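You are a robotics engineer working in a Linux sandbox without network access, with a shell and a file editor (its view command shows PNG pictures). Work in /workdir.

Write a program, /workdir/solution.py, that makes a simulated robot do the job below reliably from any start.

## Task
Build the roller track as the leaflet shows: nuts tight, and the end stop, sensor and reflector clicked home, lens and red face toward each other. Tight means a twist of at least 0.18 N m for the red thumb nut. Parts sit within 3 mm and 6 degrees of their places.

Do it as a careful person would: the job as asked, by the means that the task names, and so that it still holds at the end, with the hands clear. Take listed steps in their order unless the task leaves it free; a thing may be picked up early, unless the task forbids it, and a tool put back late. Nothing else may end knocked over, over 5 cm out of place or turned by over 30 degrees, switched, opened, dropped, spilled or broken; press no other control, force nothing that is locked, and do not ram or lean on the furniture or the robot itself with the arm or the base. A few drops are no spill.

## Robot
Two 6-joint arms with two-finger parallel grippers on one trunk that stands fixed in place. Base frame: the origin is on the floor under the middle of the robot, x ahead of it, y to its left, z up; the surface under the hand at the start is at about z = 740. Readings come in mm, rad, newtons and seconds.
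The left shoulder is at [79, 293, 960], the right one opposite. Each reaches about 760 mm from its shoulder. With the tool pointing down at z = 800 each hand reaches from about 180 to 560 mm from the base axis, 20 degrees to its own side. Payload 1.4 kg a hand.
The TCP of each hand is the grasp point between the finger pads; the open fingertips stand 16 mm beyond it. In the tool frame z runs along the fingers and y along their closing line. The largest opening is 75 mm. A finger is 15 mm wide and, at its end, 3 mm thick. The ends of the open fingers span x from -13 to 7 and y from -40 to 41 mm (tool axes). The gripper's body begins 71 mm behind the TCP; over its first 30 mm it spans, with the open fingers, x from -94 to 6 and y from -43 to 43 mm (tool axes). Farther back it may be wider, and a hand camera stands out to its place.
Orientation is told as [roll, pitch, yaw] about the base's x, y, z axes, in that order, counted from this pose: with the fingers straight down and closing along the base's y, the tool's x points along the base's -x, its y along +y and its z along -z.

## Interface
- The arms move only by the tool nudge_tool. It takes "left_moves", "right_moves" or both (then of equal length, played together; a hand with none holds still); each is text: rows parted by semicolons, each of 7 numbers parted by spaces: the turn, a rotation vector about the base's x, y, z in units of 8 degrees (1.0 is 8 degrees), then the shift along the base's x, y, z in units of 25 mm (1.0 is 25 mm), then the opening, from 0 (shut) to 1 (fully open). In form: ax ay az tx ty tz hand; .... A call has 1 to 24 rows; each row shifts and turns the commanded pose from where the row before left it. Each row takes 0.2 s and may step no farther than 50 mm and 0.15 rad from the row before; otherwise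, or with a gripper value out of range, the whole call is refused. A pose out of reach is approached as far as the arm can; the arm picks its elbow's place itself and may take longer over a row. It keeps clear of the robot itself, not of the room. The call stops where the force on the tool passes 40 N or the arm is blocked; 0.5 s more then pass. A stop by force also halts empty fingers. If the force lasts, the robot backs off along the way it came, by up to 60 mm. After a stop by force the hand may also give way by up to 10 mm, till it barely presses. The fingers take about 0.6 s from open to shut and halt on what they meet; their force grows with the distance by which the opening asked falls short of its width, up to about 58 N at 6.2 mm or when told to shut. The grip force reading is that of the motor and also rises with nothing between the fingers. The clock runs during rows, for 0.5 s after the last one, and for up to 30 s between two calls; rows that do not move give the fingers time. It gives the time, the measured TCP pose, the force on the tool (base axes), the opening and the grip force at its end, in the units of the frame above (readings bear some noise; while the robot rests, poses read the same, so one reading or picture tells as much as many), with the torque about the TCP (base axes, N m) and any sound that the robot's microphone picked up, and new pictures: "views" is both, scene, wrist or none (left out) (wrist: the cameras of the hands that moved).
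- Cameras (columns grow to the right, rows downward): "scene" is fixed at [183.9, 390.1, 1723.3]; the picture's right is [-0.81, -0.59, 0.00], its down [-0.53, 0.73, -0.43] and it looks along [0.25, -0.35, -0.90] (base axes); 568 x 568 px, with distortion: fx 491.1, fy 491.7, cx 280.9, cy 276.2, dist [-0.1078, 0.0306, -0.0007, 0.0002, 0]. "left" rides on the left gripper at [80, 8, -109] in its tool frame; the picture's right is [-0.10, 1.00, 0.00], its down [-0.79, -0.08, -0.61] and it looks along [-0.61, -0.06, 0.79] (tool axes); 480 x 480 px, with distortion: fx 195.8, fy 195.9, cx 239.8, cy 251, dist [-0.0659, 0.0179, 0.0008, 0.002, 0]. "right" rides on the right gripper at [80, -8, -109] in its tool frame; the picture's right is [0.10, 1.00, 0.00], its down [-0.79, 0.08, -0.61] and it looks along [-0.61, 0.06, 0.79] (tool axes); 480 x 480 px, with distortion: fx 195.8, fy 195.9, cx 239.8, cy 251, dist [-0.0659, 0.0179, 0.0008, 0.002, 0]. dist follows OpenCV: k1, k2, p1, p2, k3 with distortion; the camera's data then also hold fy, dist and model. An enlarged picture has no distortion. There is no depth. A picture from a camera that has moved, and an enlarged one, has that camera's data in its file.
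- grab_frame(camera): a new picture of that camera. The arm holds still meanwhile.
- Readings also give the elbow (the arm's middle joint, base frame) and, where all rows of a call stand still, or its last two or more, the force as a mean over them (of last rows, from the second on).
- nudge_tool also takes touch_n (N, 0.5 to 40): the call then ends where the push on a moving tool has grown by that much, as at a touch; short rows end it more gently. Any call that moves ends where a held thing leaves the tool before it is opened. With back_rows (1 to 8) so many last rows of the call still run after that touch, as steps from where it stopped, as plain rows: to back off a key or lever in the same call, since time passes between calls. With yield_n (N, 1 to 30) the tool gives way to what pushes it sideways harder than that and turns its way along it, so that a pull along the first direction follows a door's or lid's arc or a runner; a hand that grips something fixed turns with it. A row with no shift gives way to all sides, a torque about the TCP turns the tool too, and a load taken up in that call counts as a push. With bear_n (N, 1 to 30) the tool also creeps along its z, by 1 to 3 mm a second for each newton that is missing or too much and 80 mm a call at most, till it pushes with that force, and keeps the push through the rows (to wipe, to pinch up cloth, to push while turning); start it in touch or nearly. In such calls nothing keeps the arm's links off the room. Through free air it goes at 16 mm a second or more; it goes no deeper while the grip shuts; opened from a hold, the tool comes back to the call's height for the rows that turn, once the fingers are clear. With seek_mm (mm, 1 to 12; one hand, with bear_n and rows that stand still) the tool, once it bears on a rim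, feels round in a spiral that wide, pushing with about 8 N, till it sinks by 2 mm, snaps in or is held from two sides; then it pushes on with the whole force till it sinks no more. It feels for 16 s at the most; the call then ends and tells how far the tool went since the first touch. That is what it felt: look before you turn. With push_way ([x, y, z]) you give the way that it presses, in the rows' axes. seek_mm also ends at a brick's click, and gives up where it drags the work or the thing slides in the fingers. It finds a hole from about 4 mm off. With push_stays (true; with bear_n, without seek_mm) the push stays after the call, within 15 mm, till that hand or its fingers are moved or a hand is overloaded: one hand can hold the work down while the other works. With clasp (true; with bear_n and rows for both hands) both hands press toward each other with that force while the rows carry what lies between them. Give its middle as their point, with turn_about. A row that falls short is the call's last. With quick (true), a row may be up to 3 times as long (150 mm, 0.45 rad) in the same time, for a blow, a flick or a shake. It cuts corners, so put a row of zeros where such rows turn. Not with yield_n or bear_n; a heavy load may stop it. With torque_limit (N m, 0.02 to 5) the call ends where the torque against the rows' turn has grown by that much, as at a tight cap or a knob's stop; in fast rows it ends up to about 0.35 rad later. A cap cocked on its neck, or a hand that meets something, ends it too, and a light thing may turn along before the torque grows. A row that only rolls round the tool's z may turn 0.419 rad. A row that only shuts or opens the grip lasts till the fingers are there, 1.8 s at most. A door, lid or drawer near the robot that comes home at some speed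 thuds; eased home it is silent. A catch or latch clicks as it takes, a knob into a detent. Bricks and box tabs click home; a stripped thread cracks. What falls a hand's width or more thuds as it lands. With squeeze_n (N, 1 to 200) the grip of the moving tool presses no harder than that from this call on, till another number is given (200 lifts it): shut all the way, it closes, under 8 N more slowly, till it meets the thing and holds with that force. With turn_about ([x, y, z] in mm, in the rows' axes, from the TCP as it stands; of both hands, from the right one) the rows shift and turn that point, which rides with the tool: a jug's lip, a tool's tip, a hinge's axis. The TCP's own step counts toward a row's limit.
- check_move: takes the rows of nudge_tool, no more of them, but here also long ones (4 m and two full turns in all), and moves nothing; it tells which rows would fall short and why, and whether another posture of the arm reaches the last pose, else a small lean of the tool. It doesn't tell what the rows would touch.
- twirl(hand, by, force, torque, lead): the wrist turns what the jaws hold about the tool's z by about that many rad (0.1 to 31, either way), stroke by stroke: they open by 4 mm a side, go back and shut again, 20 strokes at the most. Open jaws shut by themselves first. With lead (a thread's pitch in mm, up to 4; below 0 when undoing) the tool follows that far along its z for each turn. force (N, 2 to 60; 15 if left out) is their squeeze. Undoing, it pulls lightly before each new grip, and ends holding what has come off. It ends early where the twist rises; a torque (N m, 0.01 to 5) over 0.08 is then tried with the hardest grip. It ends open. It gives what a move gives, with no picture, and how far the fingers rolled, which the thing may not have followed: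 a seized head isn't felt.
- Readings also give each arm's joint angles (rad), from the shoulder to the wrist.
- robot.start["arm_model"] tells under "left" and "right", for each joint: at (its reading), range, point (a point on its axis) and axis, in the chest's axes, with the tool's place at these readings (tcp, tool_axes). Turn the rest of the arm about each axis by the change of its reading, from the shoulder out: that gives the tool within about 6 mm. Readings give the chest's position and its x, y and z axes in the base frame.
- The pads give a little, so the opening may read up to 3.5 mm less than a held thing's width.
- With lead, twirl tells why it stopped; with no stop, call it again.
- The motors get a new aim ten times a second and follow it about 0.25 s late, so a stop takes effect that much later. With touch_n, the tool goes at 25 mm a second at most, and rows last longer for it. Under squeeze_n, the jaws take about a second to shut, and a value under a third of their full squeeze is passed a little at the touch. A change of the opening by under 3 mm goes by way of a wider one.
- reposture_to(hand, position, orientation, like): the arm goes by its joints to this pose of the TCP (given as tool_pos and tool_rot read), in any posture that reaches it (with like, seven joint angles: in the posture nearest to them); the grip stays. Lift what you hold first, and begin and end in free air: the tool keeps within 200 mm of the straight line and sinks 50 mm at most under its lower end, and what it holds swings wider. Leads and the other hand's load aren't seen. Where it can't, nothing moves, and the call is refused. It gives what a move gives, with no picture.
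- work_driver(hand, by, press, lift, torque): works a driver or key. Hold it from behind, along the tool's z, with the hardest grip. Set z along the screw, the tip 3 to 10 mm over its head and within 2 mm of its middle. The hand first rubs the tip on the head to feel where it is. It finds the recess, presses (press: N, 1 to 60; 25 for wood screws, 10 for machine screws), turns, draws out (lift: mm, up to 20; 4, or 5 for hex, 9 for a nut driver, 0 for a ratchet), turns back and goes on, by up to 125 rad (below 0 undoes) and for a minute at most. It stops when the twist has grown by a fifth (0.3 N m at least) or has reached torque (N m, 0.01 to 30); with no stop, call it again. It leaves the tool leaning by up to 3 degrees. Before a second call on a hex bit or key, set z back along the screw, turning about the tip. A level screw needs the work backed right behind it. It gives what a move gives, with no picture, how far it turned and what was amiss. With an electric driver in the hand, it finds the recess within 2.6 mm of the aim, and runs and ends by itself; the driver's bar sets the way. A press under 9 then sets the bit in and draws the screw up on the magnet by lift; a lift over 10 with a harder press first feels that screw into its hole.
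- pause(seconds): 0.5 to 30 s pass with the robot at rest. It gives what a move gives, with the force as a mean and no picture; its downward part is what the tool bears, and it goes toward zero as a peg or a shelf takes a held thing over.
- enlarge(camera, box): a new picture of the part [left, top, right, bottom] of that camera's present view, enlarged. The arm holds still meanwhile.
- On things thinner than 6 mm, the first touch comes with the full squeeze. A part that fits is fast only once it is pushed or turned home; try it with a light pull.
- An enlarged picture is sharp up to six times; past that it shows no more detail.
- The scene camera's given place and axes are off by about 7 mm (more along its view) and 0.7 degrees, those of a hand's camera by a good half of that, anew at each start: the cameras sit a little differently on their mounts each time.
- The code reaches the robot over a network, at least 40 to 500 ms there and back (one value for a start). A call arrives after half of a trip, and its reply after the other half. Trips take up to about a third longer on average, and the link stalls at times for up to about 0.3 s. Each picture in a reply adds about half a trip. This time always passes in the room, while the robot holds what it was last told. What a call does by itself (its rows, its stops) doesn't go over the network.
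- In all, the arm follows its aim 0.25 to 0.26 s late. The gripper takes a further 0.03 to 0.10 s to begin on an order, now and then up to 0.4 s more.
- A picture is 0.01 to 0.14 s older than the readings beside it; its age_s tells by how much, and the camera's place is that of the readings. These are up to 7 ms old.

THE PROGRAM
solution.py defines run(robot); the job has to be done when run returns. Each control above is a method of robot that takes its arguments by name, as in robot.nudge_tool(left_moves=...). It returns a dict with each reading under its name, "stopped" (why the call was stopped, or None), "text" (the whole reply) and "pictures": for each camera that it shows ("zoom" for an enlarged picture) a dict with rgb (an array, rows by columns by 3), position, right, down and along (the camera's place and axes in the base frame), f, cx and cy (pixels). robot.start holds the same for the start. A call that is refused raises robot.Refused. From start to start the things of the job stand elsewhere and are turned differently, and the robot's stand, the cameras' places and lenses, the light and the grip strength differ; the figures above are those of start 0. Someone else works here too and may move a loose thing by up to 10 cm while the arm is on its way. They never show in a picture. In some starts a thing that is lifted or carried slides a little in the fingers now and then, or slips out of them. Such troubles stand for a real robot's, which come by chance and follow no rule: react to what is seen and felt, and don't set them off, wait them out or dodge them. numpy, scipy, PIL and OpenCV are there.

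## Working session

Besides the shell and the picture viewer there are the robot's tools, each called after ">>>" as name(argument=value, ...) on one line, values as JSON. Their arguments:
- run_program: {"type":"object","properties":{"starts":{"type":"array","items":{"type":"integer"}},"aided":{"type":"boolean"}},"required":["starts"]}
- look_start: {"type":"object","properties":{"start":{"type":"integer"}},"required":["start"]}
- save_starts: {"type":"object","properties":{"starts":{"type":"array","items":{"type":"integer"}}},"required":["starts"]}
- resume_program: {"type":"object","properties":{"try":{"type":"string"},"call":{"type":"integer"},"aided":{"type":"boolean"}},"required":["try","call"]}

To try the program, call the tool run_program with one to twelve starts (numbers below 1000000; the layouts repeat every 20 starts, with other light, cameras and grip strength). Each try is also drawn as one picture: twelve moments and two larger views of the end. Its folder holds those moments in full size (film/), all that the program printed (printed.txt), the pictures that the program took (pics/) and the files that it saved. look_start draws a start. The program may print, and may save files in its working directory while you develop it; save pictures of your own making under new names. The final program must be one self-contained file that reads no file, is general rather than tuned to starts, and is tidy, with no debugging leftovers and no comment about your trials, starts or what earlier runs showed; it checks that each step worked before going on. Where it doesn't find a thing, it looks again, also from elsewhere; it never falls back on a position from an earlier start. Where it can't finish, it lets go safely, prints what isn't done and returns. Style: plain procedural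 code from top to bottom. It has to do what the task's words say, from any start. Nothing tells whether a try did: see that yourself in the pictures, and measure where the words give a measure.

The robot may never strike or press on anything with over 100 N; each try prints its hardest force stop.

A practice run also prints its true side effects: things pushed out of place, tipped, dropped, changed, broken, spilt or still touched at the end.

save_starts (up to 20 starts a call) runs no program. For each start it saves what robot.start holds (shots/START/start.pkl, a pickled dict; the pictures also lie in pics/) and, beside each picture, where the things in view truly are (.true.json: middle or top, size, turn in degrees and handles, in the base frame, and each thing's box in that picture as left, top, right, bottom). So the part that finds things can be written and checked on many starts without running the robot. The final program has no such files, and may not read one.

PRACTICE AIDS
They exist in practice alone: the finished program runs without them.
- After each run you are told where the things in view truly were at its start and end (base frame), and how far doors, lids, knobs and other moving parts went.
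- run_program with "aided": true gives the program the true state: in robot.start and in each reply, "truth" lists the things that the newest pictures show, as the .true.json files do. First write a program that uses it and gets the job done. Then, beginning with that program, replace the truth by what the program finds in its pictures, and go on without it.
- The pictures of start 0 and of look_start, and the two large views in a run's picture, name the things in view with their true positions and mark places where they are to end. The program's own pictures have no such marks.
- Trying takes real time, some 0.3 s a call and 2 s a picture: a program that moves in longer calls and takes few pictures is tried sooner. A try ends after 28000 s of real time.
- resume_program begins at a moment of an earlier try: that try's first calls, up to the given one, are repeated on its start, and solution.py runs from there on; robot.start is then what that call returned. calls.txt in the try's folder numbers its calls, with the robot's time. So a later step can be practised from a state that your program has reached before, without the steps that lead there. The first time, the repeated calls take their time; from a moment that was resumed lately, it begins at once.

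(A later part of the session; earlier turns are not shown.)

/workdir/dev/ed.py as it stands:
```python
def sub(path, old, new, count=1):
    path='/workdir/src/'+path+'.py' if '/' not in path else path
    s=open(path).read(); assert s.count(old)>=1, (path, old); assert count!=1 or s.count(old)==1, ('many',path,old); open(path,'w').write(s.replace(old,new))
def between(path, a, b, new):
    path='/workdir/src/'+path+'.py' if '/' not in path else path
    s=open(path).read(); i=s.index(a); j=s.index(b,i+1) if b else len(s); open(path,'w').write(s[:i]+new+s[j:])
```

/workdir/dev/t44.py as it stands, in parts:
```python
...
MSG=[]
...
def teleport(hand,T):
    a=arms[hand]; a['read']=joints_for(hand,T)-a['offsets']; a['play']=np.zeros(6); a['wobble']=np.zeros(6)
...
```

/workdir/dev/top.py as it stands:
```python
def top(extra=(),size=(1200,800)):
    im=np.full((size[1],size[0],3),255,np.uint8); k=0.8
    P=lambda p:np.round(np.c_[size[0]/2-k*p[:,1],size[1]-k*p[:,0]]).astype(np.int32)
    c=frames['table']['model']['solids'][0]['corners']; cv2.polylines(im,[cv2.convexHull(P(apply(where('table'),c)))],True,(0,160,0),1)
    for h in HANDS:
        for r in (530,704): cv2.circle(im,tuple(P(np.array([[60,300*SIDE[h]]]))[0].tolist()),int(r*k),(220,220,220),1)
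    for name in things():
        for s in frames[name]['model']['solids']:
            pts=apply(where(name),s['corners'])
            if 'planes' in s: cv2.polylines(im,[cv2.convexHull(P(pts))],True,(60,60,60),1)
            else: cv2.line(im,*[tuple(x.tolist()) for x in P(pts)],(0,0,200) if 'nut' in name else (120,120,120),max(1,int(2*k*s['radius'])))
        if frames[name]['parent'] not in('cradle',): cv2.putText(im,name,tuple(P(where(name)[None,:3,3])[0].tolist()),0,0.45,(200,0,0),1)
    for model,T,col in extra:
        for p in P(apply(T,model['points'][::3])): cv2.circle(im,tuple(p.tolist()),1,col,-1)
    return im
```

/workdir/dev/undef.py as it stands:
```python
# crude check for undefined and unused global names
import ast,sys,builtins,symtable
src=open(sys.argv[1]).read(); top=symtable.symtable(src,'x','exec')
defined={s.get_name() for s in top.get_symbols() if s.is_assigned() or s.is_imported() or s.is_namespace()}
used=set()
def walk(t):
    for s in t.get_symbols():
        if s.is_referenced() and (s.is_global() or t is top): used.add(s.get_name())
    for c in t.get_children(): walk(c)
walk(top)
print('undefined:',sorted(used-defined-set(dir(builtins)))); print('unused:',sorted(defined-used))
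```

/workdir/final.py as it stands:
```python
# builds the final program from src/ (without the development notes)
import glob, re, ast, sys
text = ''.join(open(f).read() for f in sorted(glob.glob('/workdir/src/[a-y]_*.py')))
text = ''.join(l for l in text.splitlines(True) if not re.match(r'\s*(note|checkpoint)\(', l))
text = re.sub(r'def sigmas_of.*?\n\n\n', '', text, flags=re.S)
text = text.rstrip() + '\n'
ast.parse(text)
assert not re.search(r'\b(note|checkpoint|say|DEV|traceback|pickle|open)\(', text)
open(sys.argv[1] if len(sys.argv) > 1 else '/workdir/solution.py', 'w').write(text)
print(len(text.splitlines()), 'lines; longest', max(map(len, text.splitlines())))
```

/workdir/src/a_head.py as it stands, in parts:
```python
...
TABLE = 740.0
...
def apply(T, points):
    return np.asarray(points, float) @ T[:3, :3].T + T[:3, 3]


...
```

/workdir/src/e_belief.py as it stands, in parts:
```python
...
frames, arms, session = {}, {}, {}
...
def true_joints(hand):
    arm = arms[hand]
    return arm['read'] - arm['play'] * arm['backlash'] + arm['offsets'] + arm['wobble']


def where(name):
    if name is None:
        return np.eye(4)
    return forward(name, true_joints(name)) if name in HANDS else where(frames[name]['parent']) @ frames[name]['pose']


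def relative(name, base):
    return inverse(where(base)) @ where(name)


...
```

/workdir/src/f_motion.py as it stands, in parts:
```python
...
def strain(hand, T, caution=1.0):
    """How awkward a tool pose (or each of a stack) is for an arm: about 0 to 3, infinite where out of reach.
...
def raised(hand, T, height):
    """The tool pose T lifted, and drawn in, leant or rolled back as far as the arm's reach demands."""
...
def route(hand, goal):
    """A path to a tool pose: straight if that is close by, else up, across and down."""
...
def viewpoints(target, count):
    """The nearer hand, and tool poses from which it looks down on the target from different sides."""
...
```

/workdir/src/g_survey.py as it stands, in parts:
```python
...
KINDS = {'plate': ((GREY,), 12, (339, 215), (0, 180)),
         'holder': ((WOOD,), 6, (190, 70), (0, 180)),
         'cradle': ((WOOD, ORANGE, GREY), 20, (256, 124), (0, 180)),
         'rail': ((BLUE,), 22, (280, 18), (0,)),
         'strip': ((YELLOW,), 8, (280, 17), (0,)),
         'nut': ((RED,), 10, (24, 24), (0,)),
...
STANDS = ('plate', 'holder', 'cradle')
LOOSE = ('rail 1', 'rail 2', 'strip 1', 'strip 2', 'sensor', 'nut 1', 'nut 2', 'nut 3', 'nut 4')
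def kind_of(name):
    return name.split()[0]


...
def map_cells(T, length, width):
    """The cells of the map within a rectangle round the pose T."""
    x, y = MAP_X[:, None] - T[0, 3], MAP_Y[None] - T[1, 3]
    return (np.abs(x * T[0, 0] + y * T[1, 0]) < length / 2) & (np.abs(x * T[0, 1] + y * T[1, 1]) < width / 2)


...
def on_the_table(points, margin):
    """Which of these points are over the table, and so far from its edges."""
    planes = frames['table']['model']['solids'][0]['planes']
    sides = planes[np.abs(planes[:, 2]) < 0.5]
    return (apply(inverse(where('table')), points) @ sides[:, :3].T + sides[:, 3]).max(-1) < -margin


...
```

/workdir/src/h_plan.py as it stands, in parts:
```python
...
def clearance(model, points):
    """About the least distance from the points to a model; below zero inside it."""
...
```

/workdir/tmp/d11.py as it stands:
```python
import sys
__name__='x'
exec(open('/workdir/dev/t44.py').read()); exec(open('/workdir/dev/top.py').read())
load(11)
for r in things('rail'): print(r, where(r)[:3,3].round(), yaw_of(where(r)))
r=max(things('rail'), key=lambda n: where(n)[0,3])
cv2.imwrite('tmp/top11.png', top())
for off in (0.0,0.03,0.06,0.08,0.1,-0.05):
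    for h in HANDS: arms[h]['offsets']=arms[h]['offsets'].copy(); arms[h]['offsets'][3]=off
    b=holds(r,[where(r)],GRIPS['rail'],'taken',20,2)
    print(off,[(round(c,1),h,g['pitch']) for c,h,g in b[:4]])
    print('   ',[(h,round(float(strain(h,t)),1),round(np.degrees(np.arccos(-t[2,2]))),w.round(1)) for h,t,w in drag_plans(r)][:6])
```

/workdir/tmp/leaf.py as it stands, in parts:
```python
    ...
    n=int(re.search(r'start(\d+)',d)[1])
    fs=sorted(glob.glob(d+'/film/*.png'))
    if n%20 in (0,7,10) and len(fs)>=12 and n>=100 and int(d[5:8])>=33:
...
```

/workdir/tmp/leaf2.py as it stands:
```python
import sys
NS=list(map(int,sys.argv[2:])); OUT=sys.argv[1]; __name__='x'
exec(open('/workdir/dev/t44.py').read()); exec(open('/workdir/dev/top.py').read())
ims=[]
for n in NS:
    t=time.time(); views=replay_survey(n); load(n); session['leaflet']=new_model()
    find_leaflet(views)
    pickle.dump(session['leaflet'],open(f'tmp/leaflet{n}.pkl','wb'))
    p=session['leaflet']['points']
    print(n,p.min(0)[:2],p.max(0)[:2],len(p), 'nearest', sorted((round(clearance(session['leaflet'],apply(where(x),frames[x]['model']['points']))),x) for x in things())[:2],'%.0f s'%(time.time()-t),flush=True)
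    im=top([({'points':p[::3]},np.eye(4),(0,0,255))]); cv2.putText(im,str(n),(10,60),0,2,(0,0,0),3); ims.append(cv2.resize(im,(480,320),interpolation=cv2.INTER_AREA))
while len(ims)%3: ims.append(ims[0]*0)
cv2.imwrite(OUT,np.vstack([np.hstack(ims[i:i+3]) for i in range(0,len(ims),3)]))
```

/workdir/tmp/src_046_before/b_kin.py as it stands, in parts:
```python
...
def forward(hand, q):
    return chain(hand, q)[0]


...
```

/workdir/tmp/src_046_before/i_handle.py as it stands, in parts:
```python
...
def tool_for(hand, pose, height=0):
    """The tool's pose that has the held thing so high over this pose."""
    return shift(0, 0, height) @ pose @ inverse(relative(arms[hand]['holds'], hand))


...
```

View /workdir/tmp/m.png

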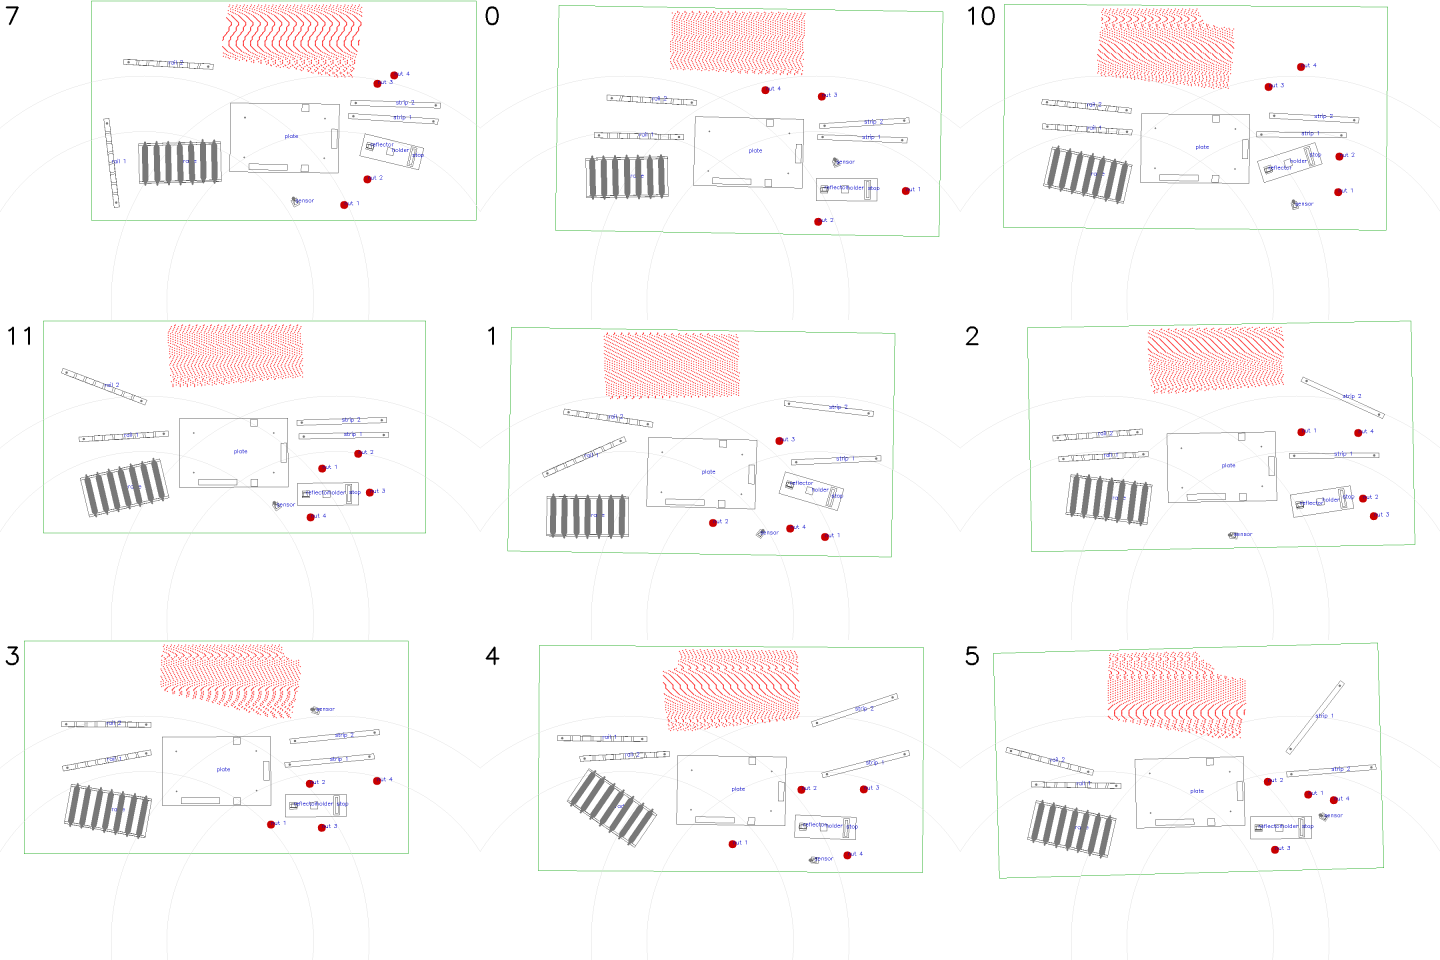

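View /workdir/tmp/m2.png

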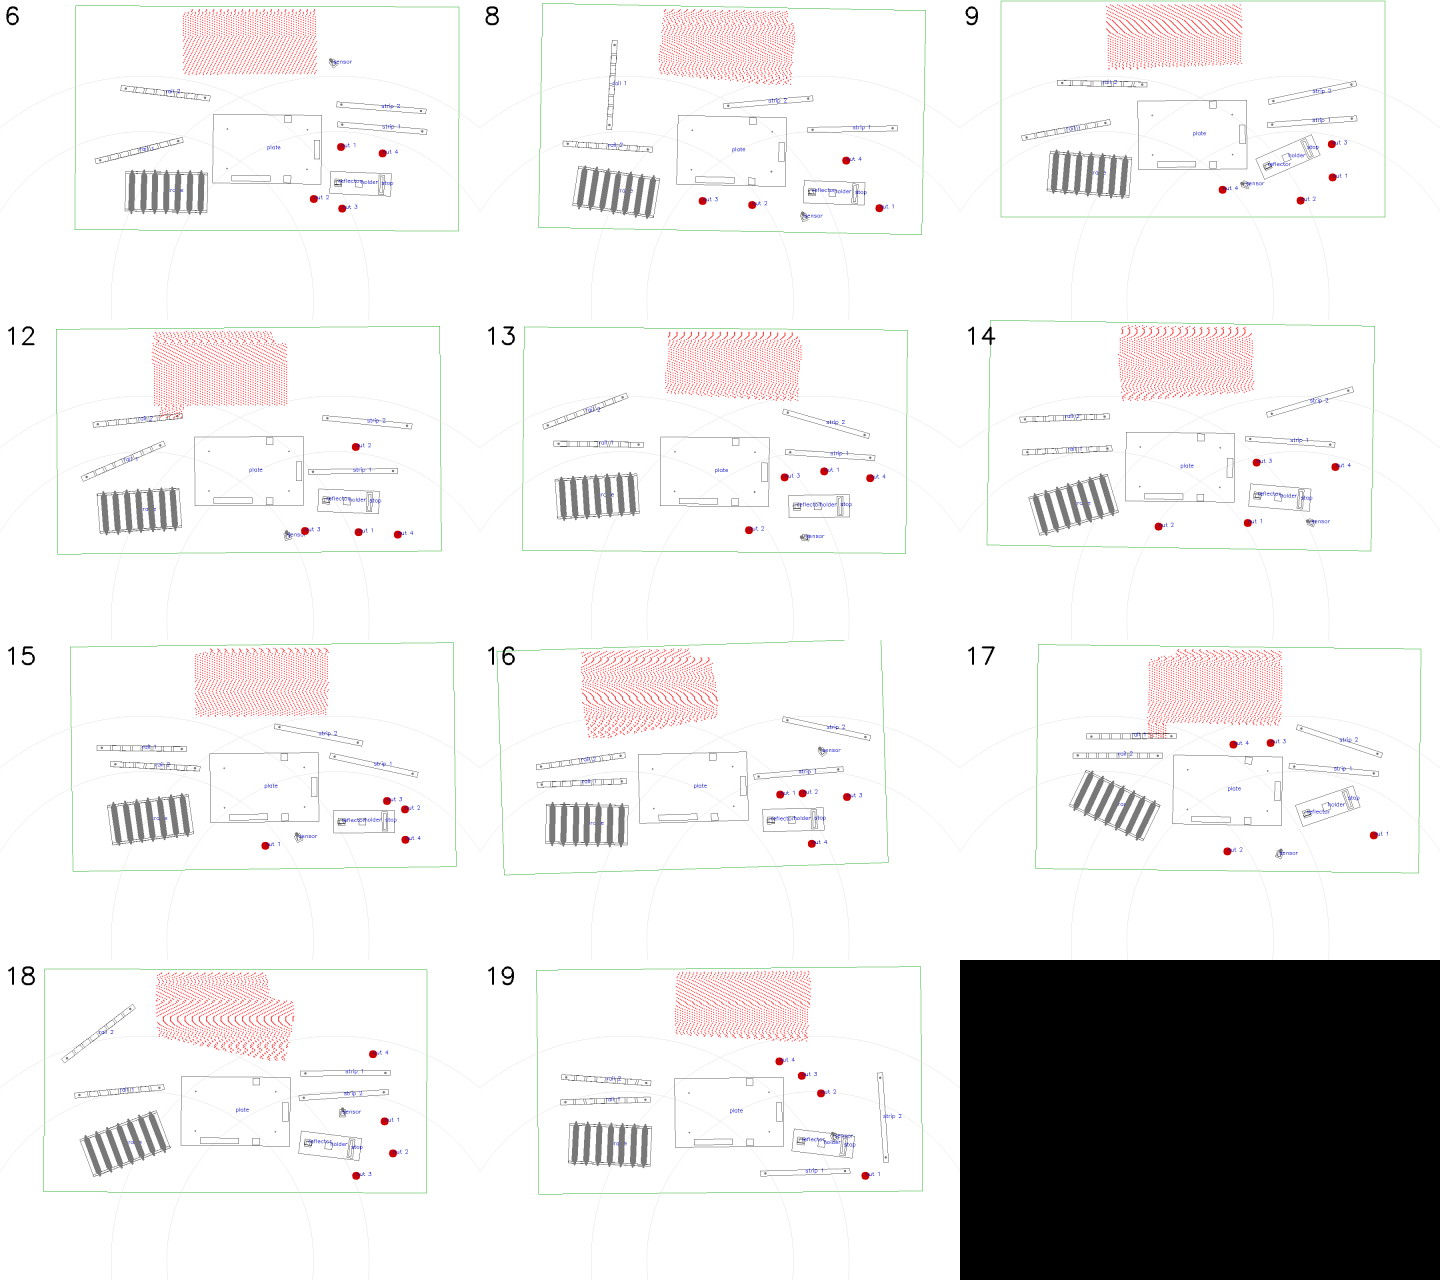

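```bash
cd /workdir; python - <<'E'
import sys
sys.path.insert(0,'dev')
from ed import sub, between
sub('g_survey', """ & on_the_table(cells, 10) & (cells[..., 0] > 650)
    for stand in STANDS:
        hidden &= ~map_cells(where(stand), *np.add(KINDS[stand][2], 30))
""", """ & on_the_table(cells, 10)
    for name in STANDS + LOOSE:
        hidden &= ~map_cells(where(name), *np.add(KINDS[kind_of(name)][2], 30))
""")
sub('g_survey', "the largest patch at the back of the table that shows no green; held things keep clear of it.", "the largest patch of the table that shows no green and is no known thing.")
sub('h_plan', "< 30 for space in keep_out):", "< 30 for space in (*keep_out, session['leaflet'])):")
E
cat > dev/t111.py <<'E'
# dry run with the leaflet; checks the paths of held things against it.  t111.py OFFSET N...
import sys
_s=open('/workdir/dev/t97.py').read()
_a,_b=_s.split("for n in NS:")
exec(_a)
_load=load
def load(n):
    _load(n); session.update(begun=[],leaflet=pickle.load(open(f'/workdir/tmp/leaflet{n}.pkl','rb')))
def check(hand,goal,tag):
    path=np.array([true_joints(hand)]+route(hand,goal)); name=arms[hand]['holds']
    fine=np.vstack([np.linspace(a,b,6) for a,b in zip(path,path[1:])])
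    c=min(clearance(session['leaflet'],apply(forward(hand,q)@relative(name,hand),frames[name]['model']['points'][::4])) for q in fine)
    bad=np.mean([not np.isfinite(strain(hand,forward(hand,q))) for q in fine])
    if c<40 or bad>0: MSG.append('[!%s leaf %.0f bad %.2f]'%(tag,c,bad))
    teleport(hand,goal)
_drag=drag
def drag(hand,name,tool,way,length):
    if arms[hand]['holds']:
        check(hand,raised(hand,tool,45),'to')
        h,poses=viewpoints(np.r_[where(name)[:2,3],TABLE+15],3)
        if h==hand:
            for p in poses: check(hand,p,'view')
            check(hand,raised(hand,tool,45),'back')
        check(hand,raised(hand,tool,45),'x'); check(hand,tool,'down')
    _drag(hand,name,tool,way,length)
_set=set_down
def set_down(hand,pose):
    check(hand,raised(hand,tool_for(hand,pose),30),'park'); _set(hand,pose)
exec("for n in NS:"+_b)
E
timeout 250 python tmp/leaf2.py tmp/m.png $(seq 0 19) | cut -c1-100;  (timeout 280 python dev/t111.py 0.08 7 0 > tmp/o1 2>&1 & timeout 280 python dev/t111.py 0.08 11 17 10 > tmp/o2 2>&1; wait); cat tmp/o1 tmp/o2
```

```text
0 [ 767.5 -265. ] [965. 155.] 12761 nearest [(37, 'nut 4'), (73, 'nut 3')] 1 s
1 [755. -60.] [960.  362.5] 13604 nearest [(48, 'rail 2'), (119, 'rail 1')] 1 s
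2 [ 772.5 -260. ] [977.5 162.5] 13024 nearest [(55, 'strip 2'), (113, 'rail 2')] 0 s
3 [ 757.5 -187.5] [985.  247.5] 12962 nearest [(57, 'sensor'), (58, 'plate')] 0 s
4 [ 717.5 -247.5] [970.  177.5] 15570 nearest [(38, 'strip 2'), (65, 'rail 2')] 0 s
5 [ 695. -145.] [962.5 287.5] 15306 nearest [(59, 'plate'), (190, 'rail 1')] 0 s
6 [ 767.5 -237.5] [970. 180.] 13578 nearest [(40, 'sensor'), (51, 'rail 2')] 0 s
7 [ 760. -380.] [985.  55.] 13583 nearest [(29, 'rail 2'), (67, 'nut 3')] 1 s
8 [ 737.5 -232.5] [970. 190.] 14475 nearest [(39, 'strip 2'), (103, 'plate')] 0 s
9 [ 785. -130.] [985.  292.5] 13173 nearest [(38, 'rail 2'), (100, 'plate')] 0 s
10 [ 725. -105.] [972.5 320. ] 14646 nearest [(82, 'plate'), (90, 'rail 2')] 1 s
11 [ 792.5 -195. ] [985. 225.] 12163 nearest [(86, 'rail 2'), (100, 'plate')] 1 s
12 [ 725. -145.] [965. 275.] 15475 nearest [(16, 'rail 2'), (91, 'plate')] 0 s
13 [ 750.  -252.5] [962.5 170. ] 13691 nearest [(27, 'strip 2'), (118, 'plate')] 0 s
14 [ 750.  -167.5] [982.5 255. ] 14634 nearest [(47, 'rail 2'), (76, 'strip 2')] 1 s
15 [ 762.5 -275. ] [975.  142.5] 14074 nearest [(24, 'strip 2'), (94, 'rail 1')] 0 s
16 [695.    7.5] [972.5 432.5] 16286 nearest [(53, 'rail 2'), (68, 'plate')] 0 s
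17 [ 725.  -257.5] [970.  162.5] 15326 nearest [(17, 'rail 1'), (42, 'nut 3')] 0 s
18 [ 687.5 -167.5] [960.  262.5] 15432 nearest [(53, 'plate'), (61, 'strip 1')] 0 s
19 [ 747.5 -282.5] [965. 140.] 14073 nearest [(51, 'nut 4'), (96, 'nut 3')] 0 s
L 7 0.08 moves 77 172 s plate [ 404. -139.]  4
      GATHER reflector:r20/0.0 park(470,-340,0)r20/0.0; strip 2:drag60@29/3.7; strip 2:r10/1.4LEAN13 [!park leaf 35 bad 0.00] park(550,-200,0)r10/0.1; strip 2:r25/0.2 [!to leaf 34 bad 0.00] [!view leaf 34 bad 0.00] [!view leaf 32 bad 0.00] [!view leaf 15 bad 0.00] [!back leaf 34 bad 0.00] [!x leaf 34 bad 0.00] [!down leaf 34 bad 0.00] nut 3:rake45@25/0.2; park(650,-320,0)r25/0.1; nut 3:r47/1.5 park(430,-560,0)r47/0.1; strip 2:r25/0.1 [!view leaf 36 bad 0.00] [!view leaf 29 bad 0.00] nut 4:rake45@25/1.7; nut 4:rake45@25/1.2; park(650,-400,0)r25/0.1; strip 2:r40/0.1 park(630,-380,0)r40/0.2; strip 2:r45/0.2 nut 4:rake44@45/0.2; park(630,-380,0)r45/0.2;[307, 392, 452, 667]
L 0 0.08 moves 53 71 s plate [414. -89.]  0
      GATHER sensor:r0/0.0 park(490,-520,0)r0/0.0; strip 2:drag40@20/0.7; strip 2:r40/0.6 [!to leaf 4 bad 0.00] [!x leaf 4 bad 0.00] [!down leaf 4 bad 0.00] nut 4:rake80@40/0.2; park(610,-240,0)r40/0.2;[444, 247, 639, 632]
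L 11 0.08 moves 52 103 s plate [441.  20.]  2
L 17 0.08 moves 52 93 s plate [421. -86.]  4
      rail 1:l45t/0.2 [!park leaf 17 bad 0.00] park(590,400,0)l45t/0.2; rail 1:l20/0.1 -> l20/0.3
```

```bash
cd /workdir; cat > dev/t112.py <<'E'
# overlay of the first and the last film frame (red/cyan) : t112.py OUT RUN...
import sys,glob,cv2,numpy as np
ims=[]
for d in sys.argv[2:]:
    fs=sorted(glob.glob('runs/'+d+'/film/*.png'))
    a,b=(cv2.imread(f,0)[:,120:520] for f in (fs[0],fs[-1]))
    im=cv2.resize(np.dstack([b,b,a]),(266,266),interpolation=cv2.INTER_AREA); cv2.putText(im,d[9:],(3,16),0,.6,(0,255,255),2); ims.append(im)
while len(ims)%6: ims.append(ims[0]*0)
cv2.imwrite(sys.argv[1],np.vstack([np.hstack(ims[i:i+6]) for i in range(0,len(ims),6)]))
E
python dev/t112.py tmp/m.png $(cd runs; ls -d 045_start* 046_start*); sed -i 's/^load(11)/load(11); session.update(begun=[],leaflet=new_model())/' tmp/d11.py; timeout 100 python tmp/d11.py
```

```text
rail 1 [636. 364. 737.] 93.6728194981227
rail 2 [792. 426. 737.] 69.22287279320345
0.0 []
    [('left', 0.5, 68, array([-0.8, -0.6,  0. ])), ('left', 0.7, 68, array([-0.8, -0.6,  0. ])), ('left', 1.5, 59, array([-0.8, -0.6,  0. ])), ('left', 2.0, 59, array([-0.8, -0.6,  0. ])), ('left', 0.5, 68, array([-0.2,  1. , -0. ])), ('left', 0.2, 62, array([-0.8, -0.6,  0. ]))]
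0.03 []
    [('left', 0.5, 68, array([-0.8, -0.6,  0. ])), ('left', 0.7, 68, array([-0.8, -0.6,  0. ])), ('left', 1.5, 59, array([-0.8, -0.6,  0. ])), ('left', 2.0, 59, array([-0.8, -0.6,  0. ])), ('left', 0.5, 68, array([-0.2,  1. , -0. ])), ('left', 0.2, 62, array([-0.8, -0.6,  0. ]))]
0.06 []
    [('left', 0.9, 68, array([-0.8, -0.6,  0. ])), ('left', 1.0, 71, array([-0.8, -0.6,  0. ])), ('left', 0.4, 62, array([-0.8, -0.6,  0. ])), ('left', 0.9, 68, array([-0.2,  1. , -0. ])), ('left', 0.6, 65, array([-0.8, -0.6,  0. ])), ('left', 1.0, 71, array([-0.2,  1. , -0. ]))]
0.08 []
    [('left', 1.1, 71, array([-0.8, -0.6,  0. ])), ('left', 1.5, 71, array([-0.8, -0.6,  0. ])), ('left', 0.3, 65, array([-0.8, -0.6,  0. ])), ('left', 1.1, 71, array([-0.2,  1. , -0. ])), ('left', 0.6, 68, array([-0.8, -0.6,  0. ])), ('left', 1.5, 71, array([-0.2,  1. , -0. ]))]
0.1 []
    [('left', 1.1, 71, array([-0.8, -0.6,  0. ])), ('left', 1.5, 71, array([-0.8, -0.6,  0. ])), ('left', 0.3, 65, array([-0.8, -0.6,  0. ])), ('left', 1.1, 71, array([-0.2,  1. , -0. ])), ('left', 0.6, 68, array([-0.8, -0.6,  0. ])), ('left', 1.5, 71, array([-0.2,  1. , -0. ]))]
-0.05 []
    [('left', 0.5, 68, array([-0.8, -0.6,  0. ])), ('left', 0.7, 68, array([-0.8, -0.6,  0. ])), ('left', 1.5, 59, array([-0.8, -0.6,  0. ])), ('left', 2.0, 59, array([-0.8, -0.6,  0. ])), ('left', 0.5, 68, array([-0.2,  1. , -0. ])), ('left', 0.2, 62, array([-0.8, -0.6,  0. ]))]
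```

View /workdir/tmp/m.png

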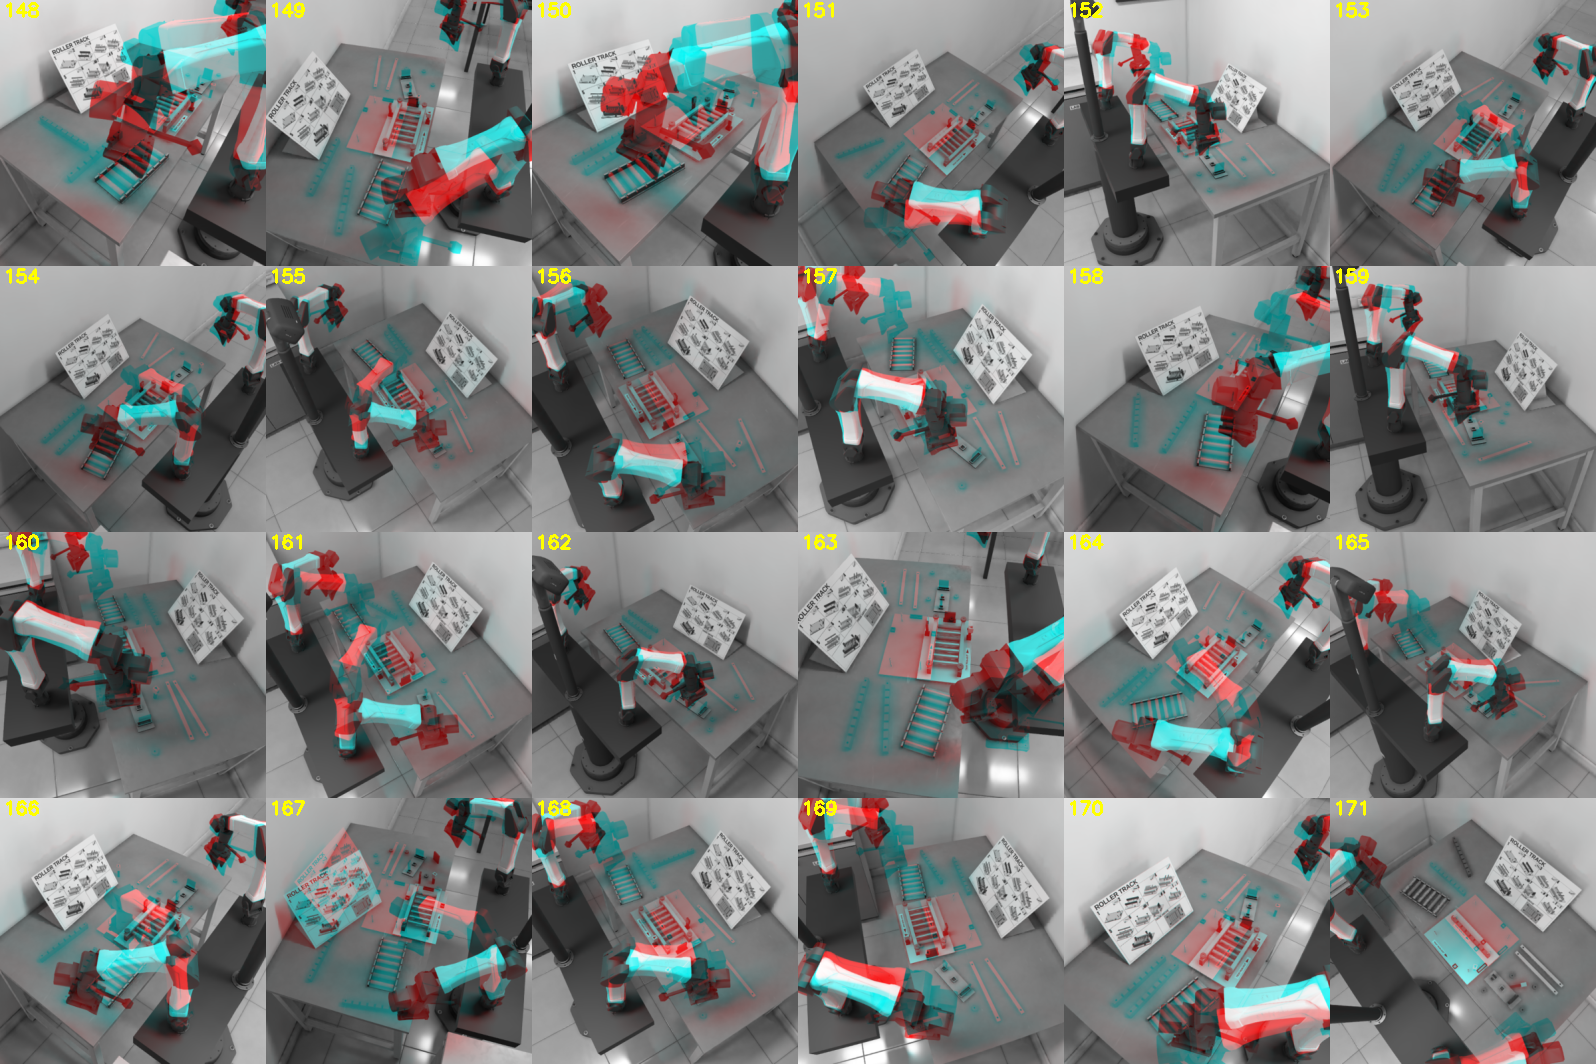

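```bash
cd /workdir; python final.py && python dev/undef.py solution.py; cp solution.py tmp/final_047.py; rm -rf tmp/src_047; cp -r src tmp/src_047; diff tmp/final_045.py solution.py
```

```text
2715 lines; longest 144
undefined: []
unused: ['run']
12a13
> from scipy.ndimage import label
762c763,764
<     session.update(robot=robot, cov=np.zeros((0, 0)), casts={}, lenses={}, views=0, fitted={}, turned={}, faced=set(), lost={})
---
>     session.update(robot=robot, cov=np.zeros((0, 0)), casts={}, lenses={}, views=0, fitted={}, turned={}, begun=[], faced=set(),
>                    lost={}, leaflet=new_model())
1144a1147,1162
> def near_leaflet(hand, T):
>     """Whether what a hand holds is near the leaflet's stand at the tool pose T."""
>     name = arms[hand]['holds']
>     return bool(name) and clearance(session['leaflet'], apply(T @ relative(name, hand), frames[name]['model']['points'][::4])) < 45
> 
> 
> def drawn_in(hand, q):
>     """These joint angles, or those with the arm drawn in until what it holds is clear of the leaflet's stand."""
>     for _ in range(25):
>         T = forward(hand, q)
>         if not near_leaflet(hand, T):
>             break
>         q = joints_for(hand, shift(*10 * toward_shoulder(hand, T)) @ T)
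>     return q
> 
> 
1152,1153c1170,1171
<     across = np.linspace(joints_for(hand, start), joints_for(hand, end), 9)[1:]
<     for q in across[:-1]:    # where the hand would hang lower than at the ends, the shoulder lifts it
---
>     across = np.linspace(joints_for(hand, start), joints_for(hand, end), 9)
>     for q in across[1:-1]:    # where the hand would hang lower than at the ends, the shoulder lifts it
1156c1174
<     return line(hand, now, start) + list(across) + line(hand, end, goal)
---
>     return line(hand, now, start) + [drawn_in(hand, q) for q in across] + [across[-1]] + line(hand, end, goal)
1206a1225
>     merits -= [3 * (near_leaflet(hand, T) or lacking_height(hand, T) > 10) for T in poses] if arms[hand]['holds'] else 0
1548a1568,1578
> def find_leaflet(views):
>     """The leaflet's stand takes up the largest patch of the table that shows no green and is no known thing."""
>     cells = np.stack(np.meshgrid(MAP_X, MAP_Y, [TABLE], indexing='ij'), -1)[:, :, 0]
>     hidden = (top_view(views, (GREEN,), 0) < 0.25) & on_the_table(cells, 10)
>     for name in STANDS + LOOSE:
>         hidden &= ~map_cells(where(name), *np.add(KINDS[kind_of(name)][2], 30))
>     patches, count = label(cv2.morphologyEx(hidden.astype(np.uint8), cv2.MORPH_OPEN, np.ones((23, 23))))
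>     if count:
>         session['leaflet'] = space_over(cells[patches == 1 + np.bincount(patches.ravel())[1:].argmax()], height=400)
> 
> 
1595a1626
>             find_leaflet(views)
1835c1866
<     if any(clearance(space, apply(pose, model['points'][::4])) < 30 for space in keep_out):
---
>     if any(clearance(space, apply(pose, model['points'][::4])) < 30 for space in (*keep_out, session['leaflet'])):
1890c1921
< def space_over(points, margin=0):
---
> def space_over(points, margin=0, height=100):
1894c1925
<     add_hull(model, [(x, y, TABLE + z) for x, y in outline for z in (-20, 100)], GREY)
---
>     add_hull(model, [(x, y, TABLE + z) for x, y in outline for z in (-20, height)], GREY)
1927c1958,1959
<             ways, back, tips = [unit(across + 1.7 * sign * pose[:3, 0]) for sign in (1, -1)], inward, [top + beyond + 16 * pose[:3, 0]]
---
>             ways, back = [unit(across + 1.7 * sign * pose[:3, 0]) for sign in (1, -1)], inward
>             tips = [top + beyond + np.copysign(x, pose[:3, 0] @ inward) * pose[:3, 0] for x in (16, 48, 80)]
1961a1994
>             cost += 20 * (clearance(session['leaflet'], apply(pose, MODELS['strip']['points'])) < 15)
2447c2480
<     """The longest run of headings, clockwise, through which a hand can turn a nut."""
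---
>     """The longest run of headings, clockwise, through which a hand can turn a nut; shorter each time that it begins anew."""
2452c2485,2487
<     return max(runs, key=len, default=headings[:0])
---
>     run = max(runs, key=len, default=headings[:0])
>     cut = min(9 * session['begun'].count((hand, name)), max(0, len(run) // 2 - 13))
>     return run[cut:len(run) - cut]
2461a2497
>             session['begun'].append((hand, name))
2466,2467c2502,2505
< def tighten(name, place):
<     """Turns a nut down stroke by stroke until the twist stays high; the grip slips before the thread could strip."""
---
> def turn_down(name, place):
>     """Turns a nut stroke by stroke until the twist stays high, and returns that; None if the hand has strayed from it.
> 
>     The grip slips before the thread could strip."""
2470a2509,2511
>     def aside(heading):
>         return np.linalg.norm(gap(seat(heading), where(hand))[:2])
> 
2478c2519
<     while firm < 2:
---
>     for _ in range(60):
2489c2530
<         while heading > last + 5 and firm < 2 and np.linalg.norm(gap(seat(heading), where(hand))[:2]) < 5:
---
>         while heading > last + 5 and firm < 2 and aside(heading) < 5:
2499,2500c2540,2545
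<         if firm < 2:
<             turn(heading, first)
---
>         if firm == 2:
>             break
>         turn(heading, first)
>         if aside(first) > 18:    # a finger may have caught behind the nut
>             relax([hand])
>             break
2504,2506c2549,2561
<     if height_of(name, place) > 2.5:
<         raise Trouble(f'the {name} sticks before it is down')
<     print(f'The {name} is tight at {twist:.2f} N m.')
---
>     return twist if firm == 2 else None
> 
> 
> def tighten(name, place):
>     for _ in range(8):
>         twist = turn_down(name, place)
>         if twist and height_of(name, place) > 2.5:
>             raise Trouble(f'the {name} sticks before it is down')
>         if twist:
>             print(f'The {name} is tight at {twist:.2f} N m.')
>             return
>         print(f'The hand has strayed from the {name} and begins anew.')
>     raise Trouble(f'the hand does not stay on the {name}')
```

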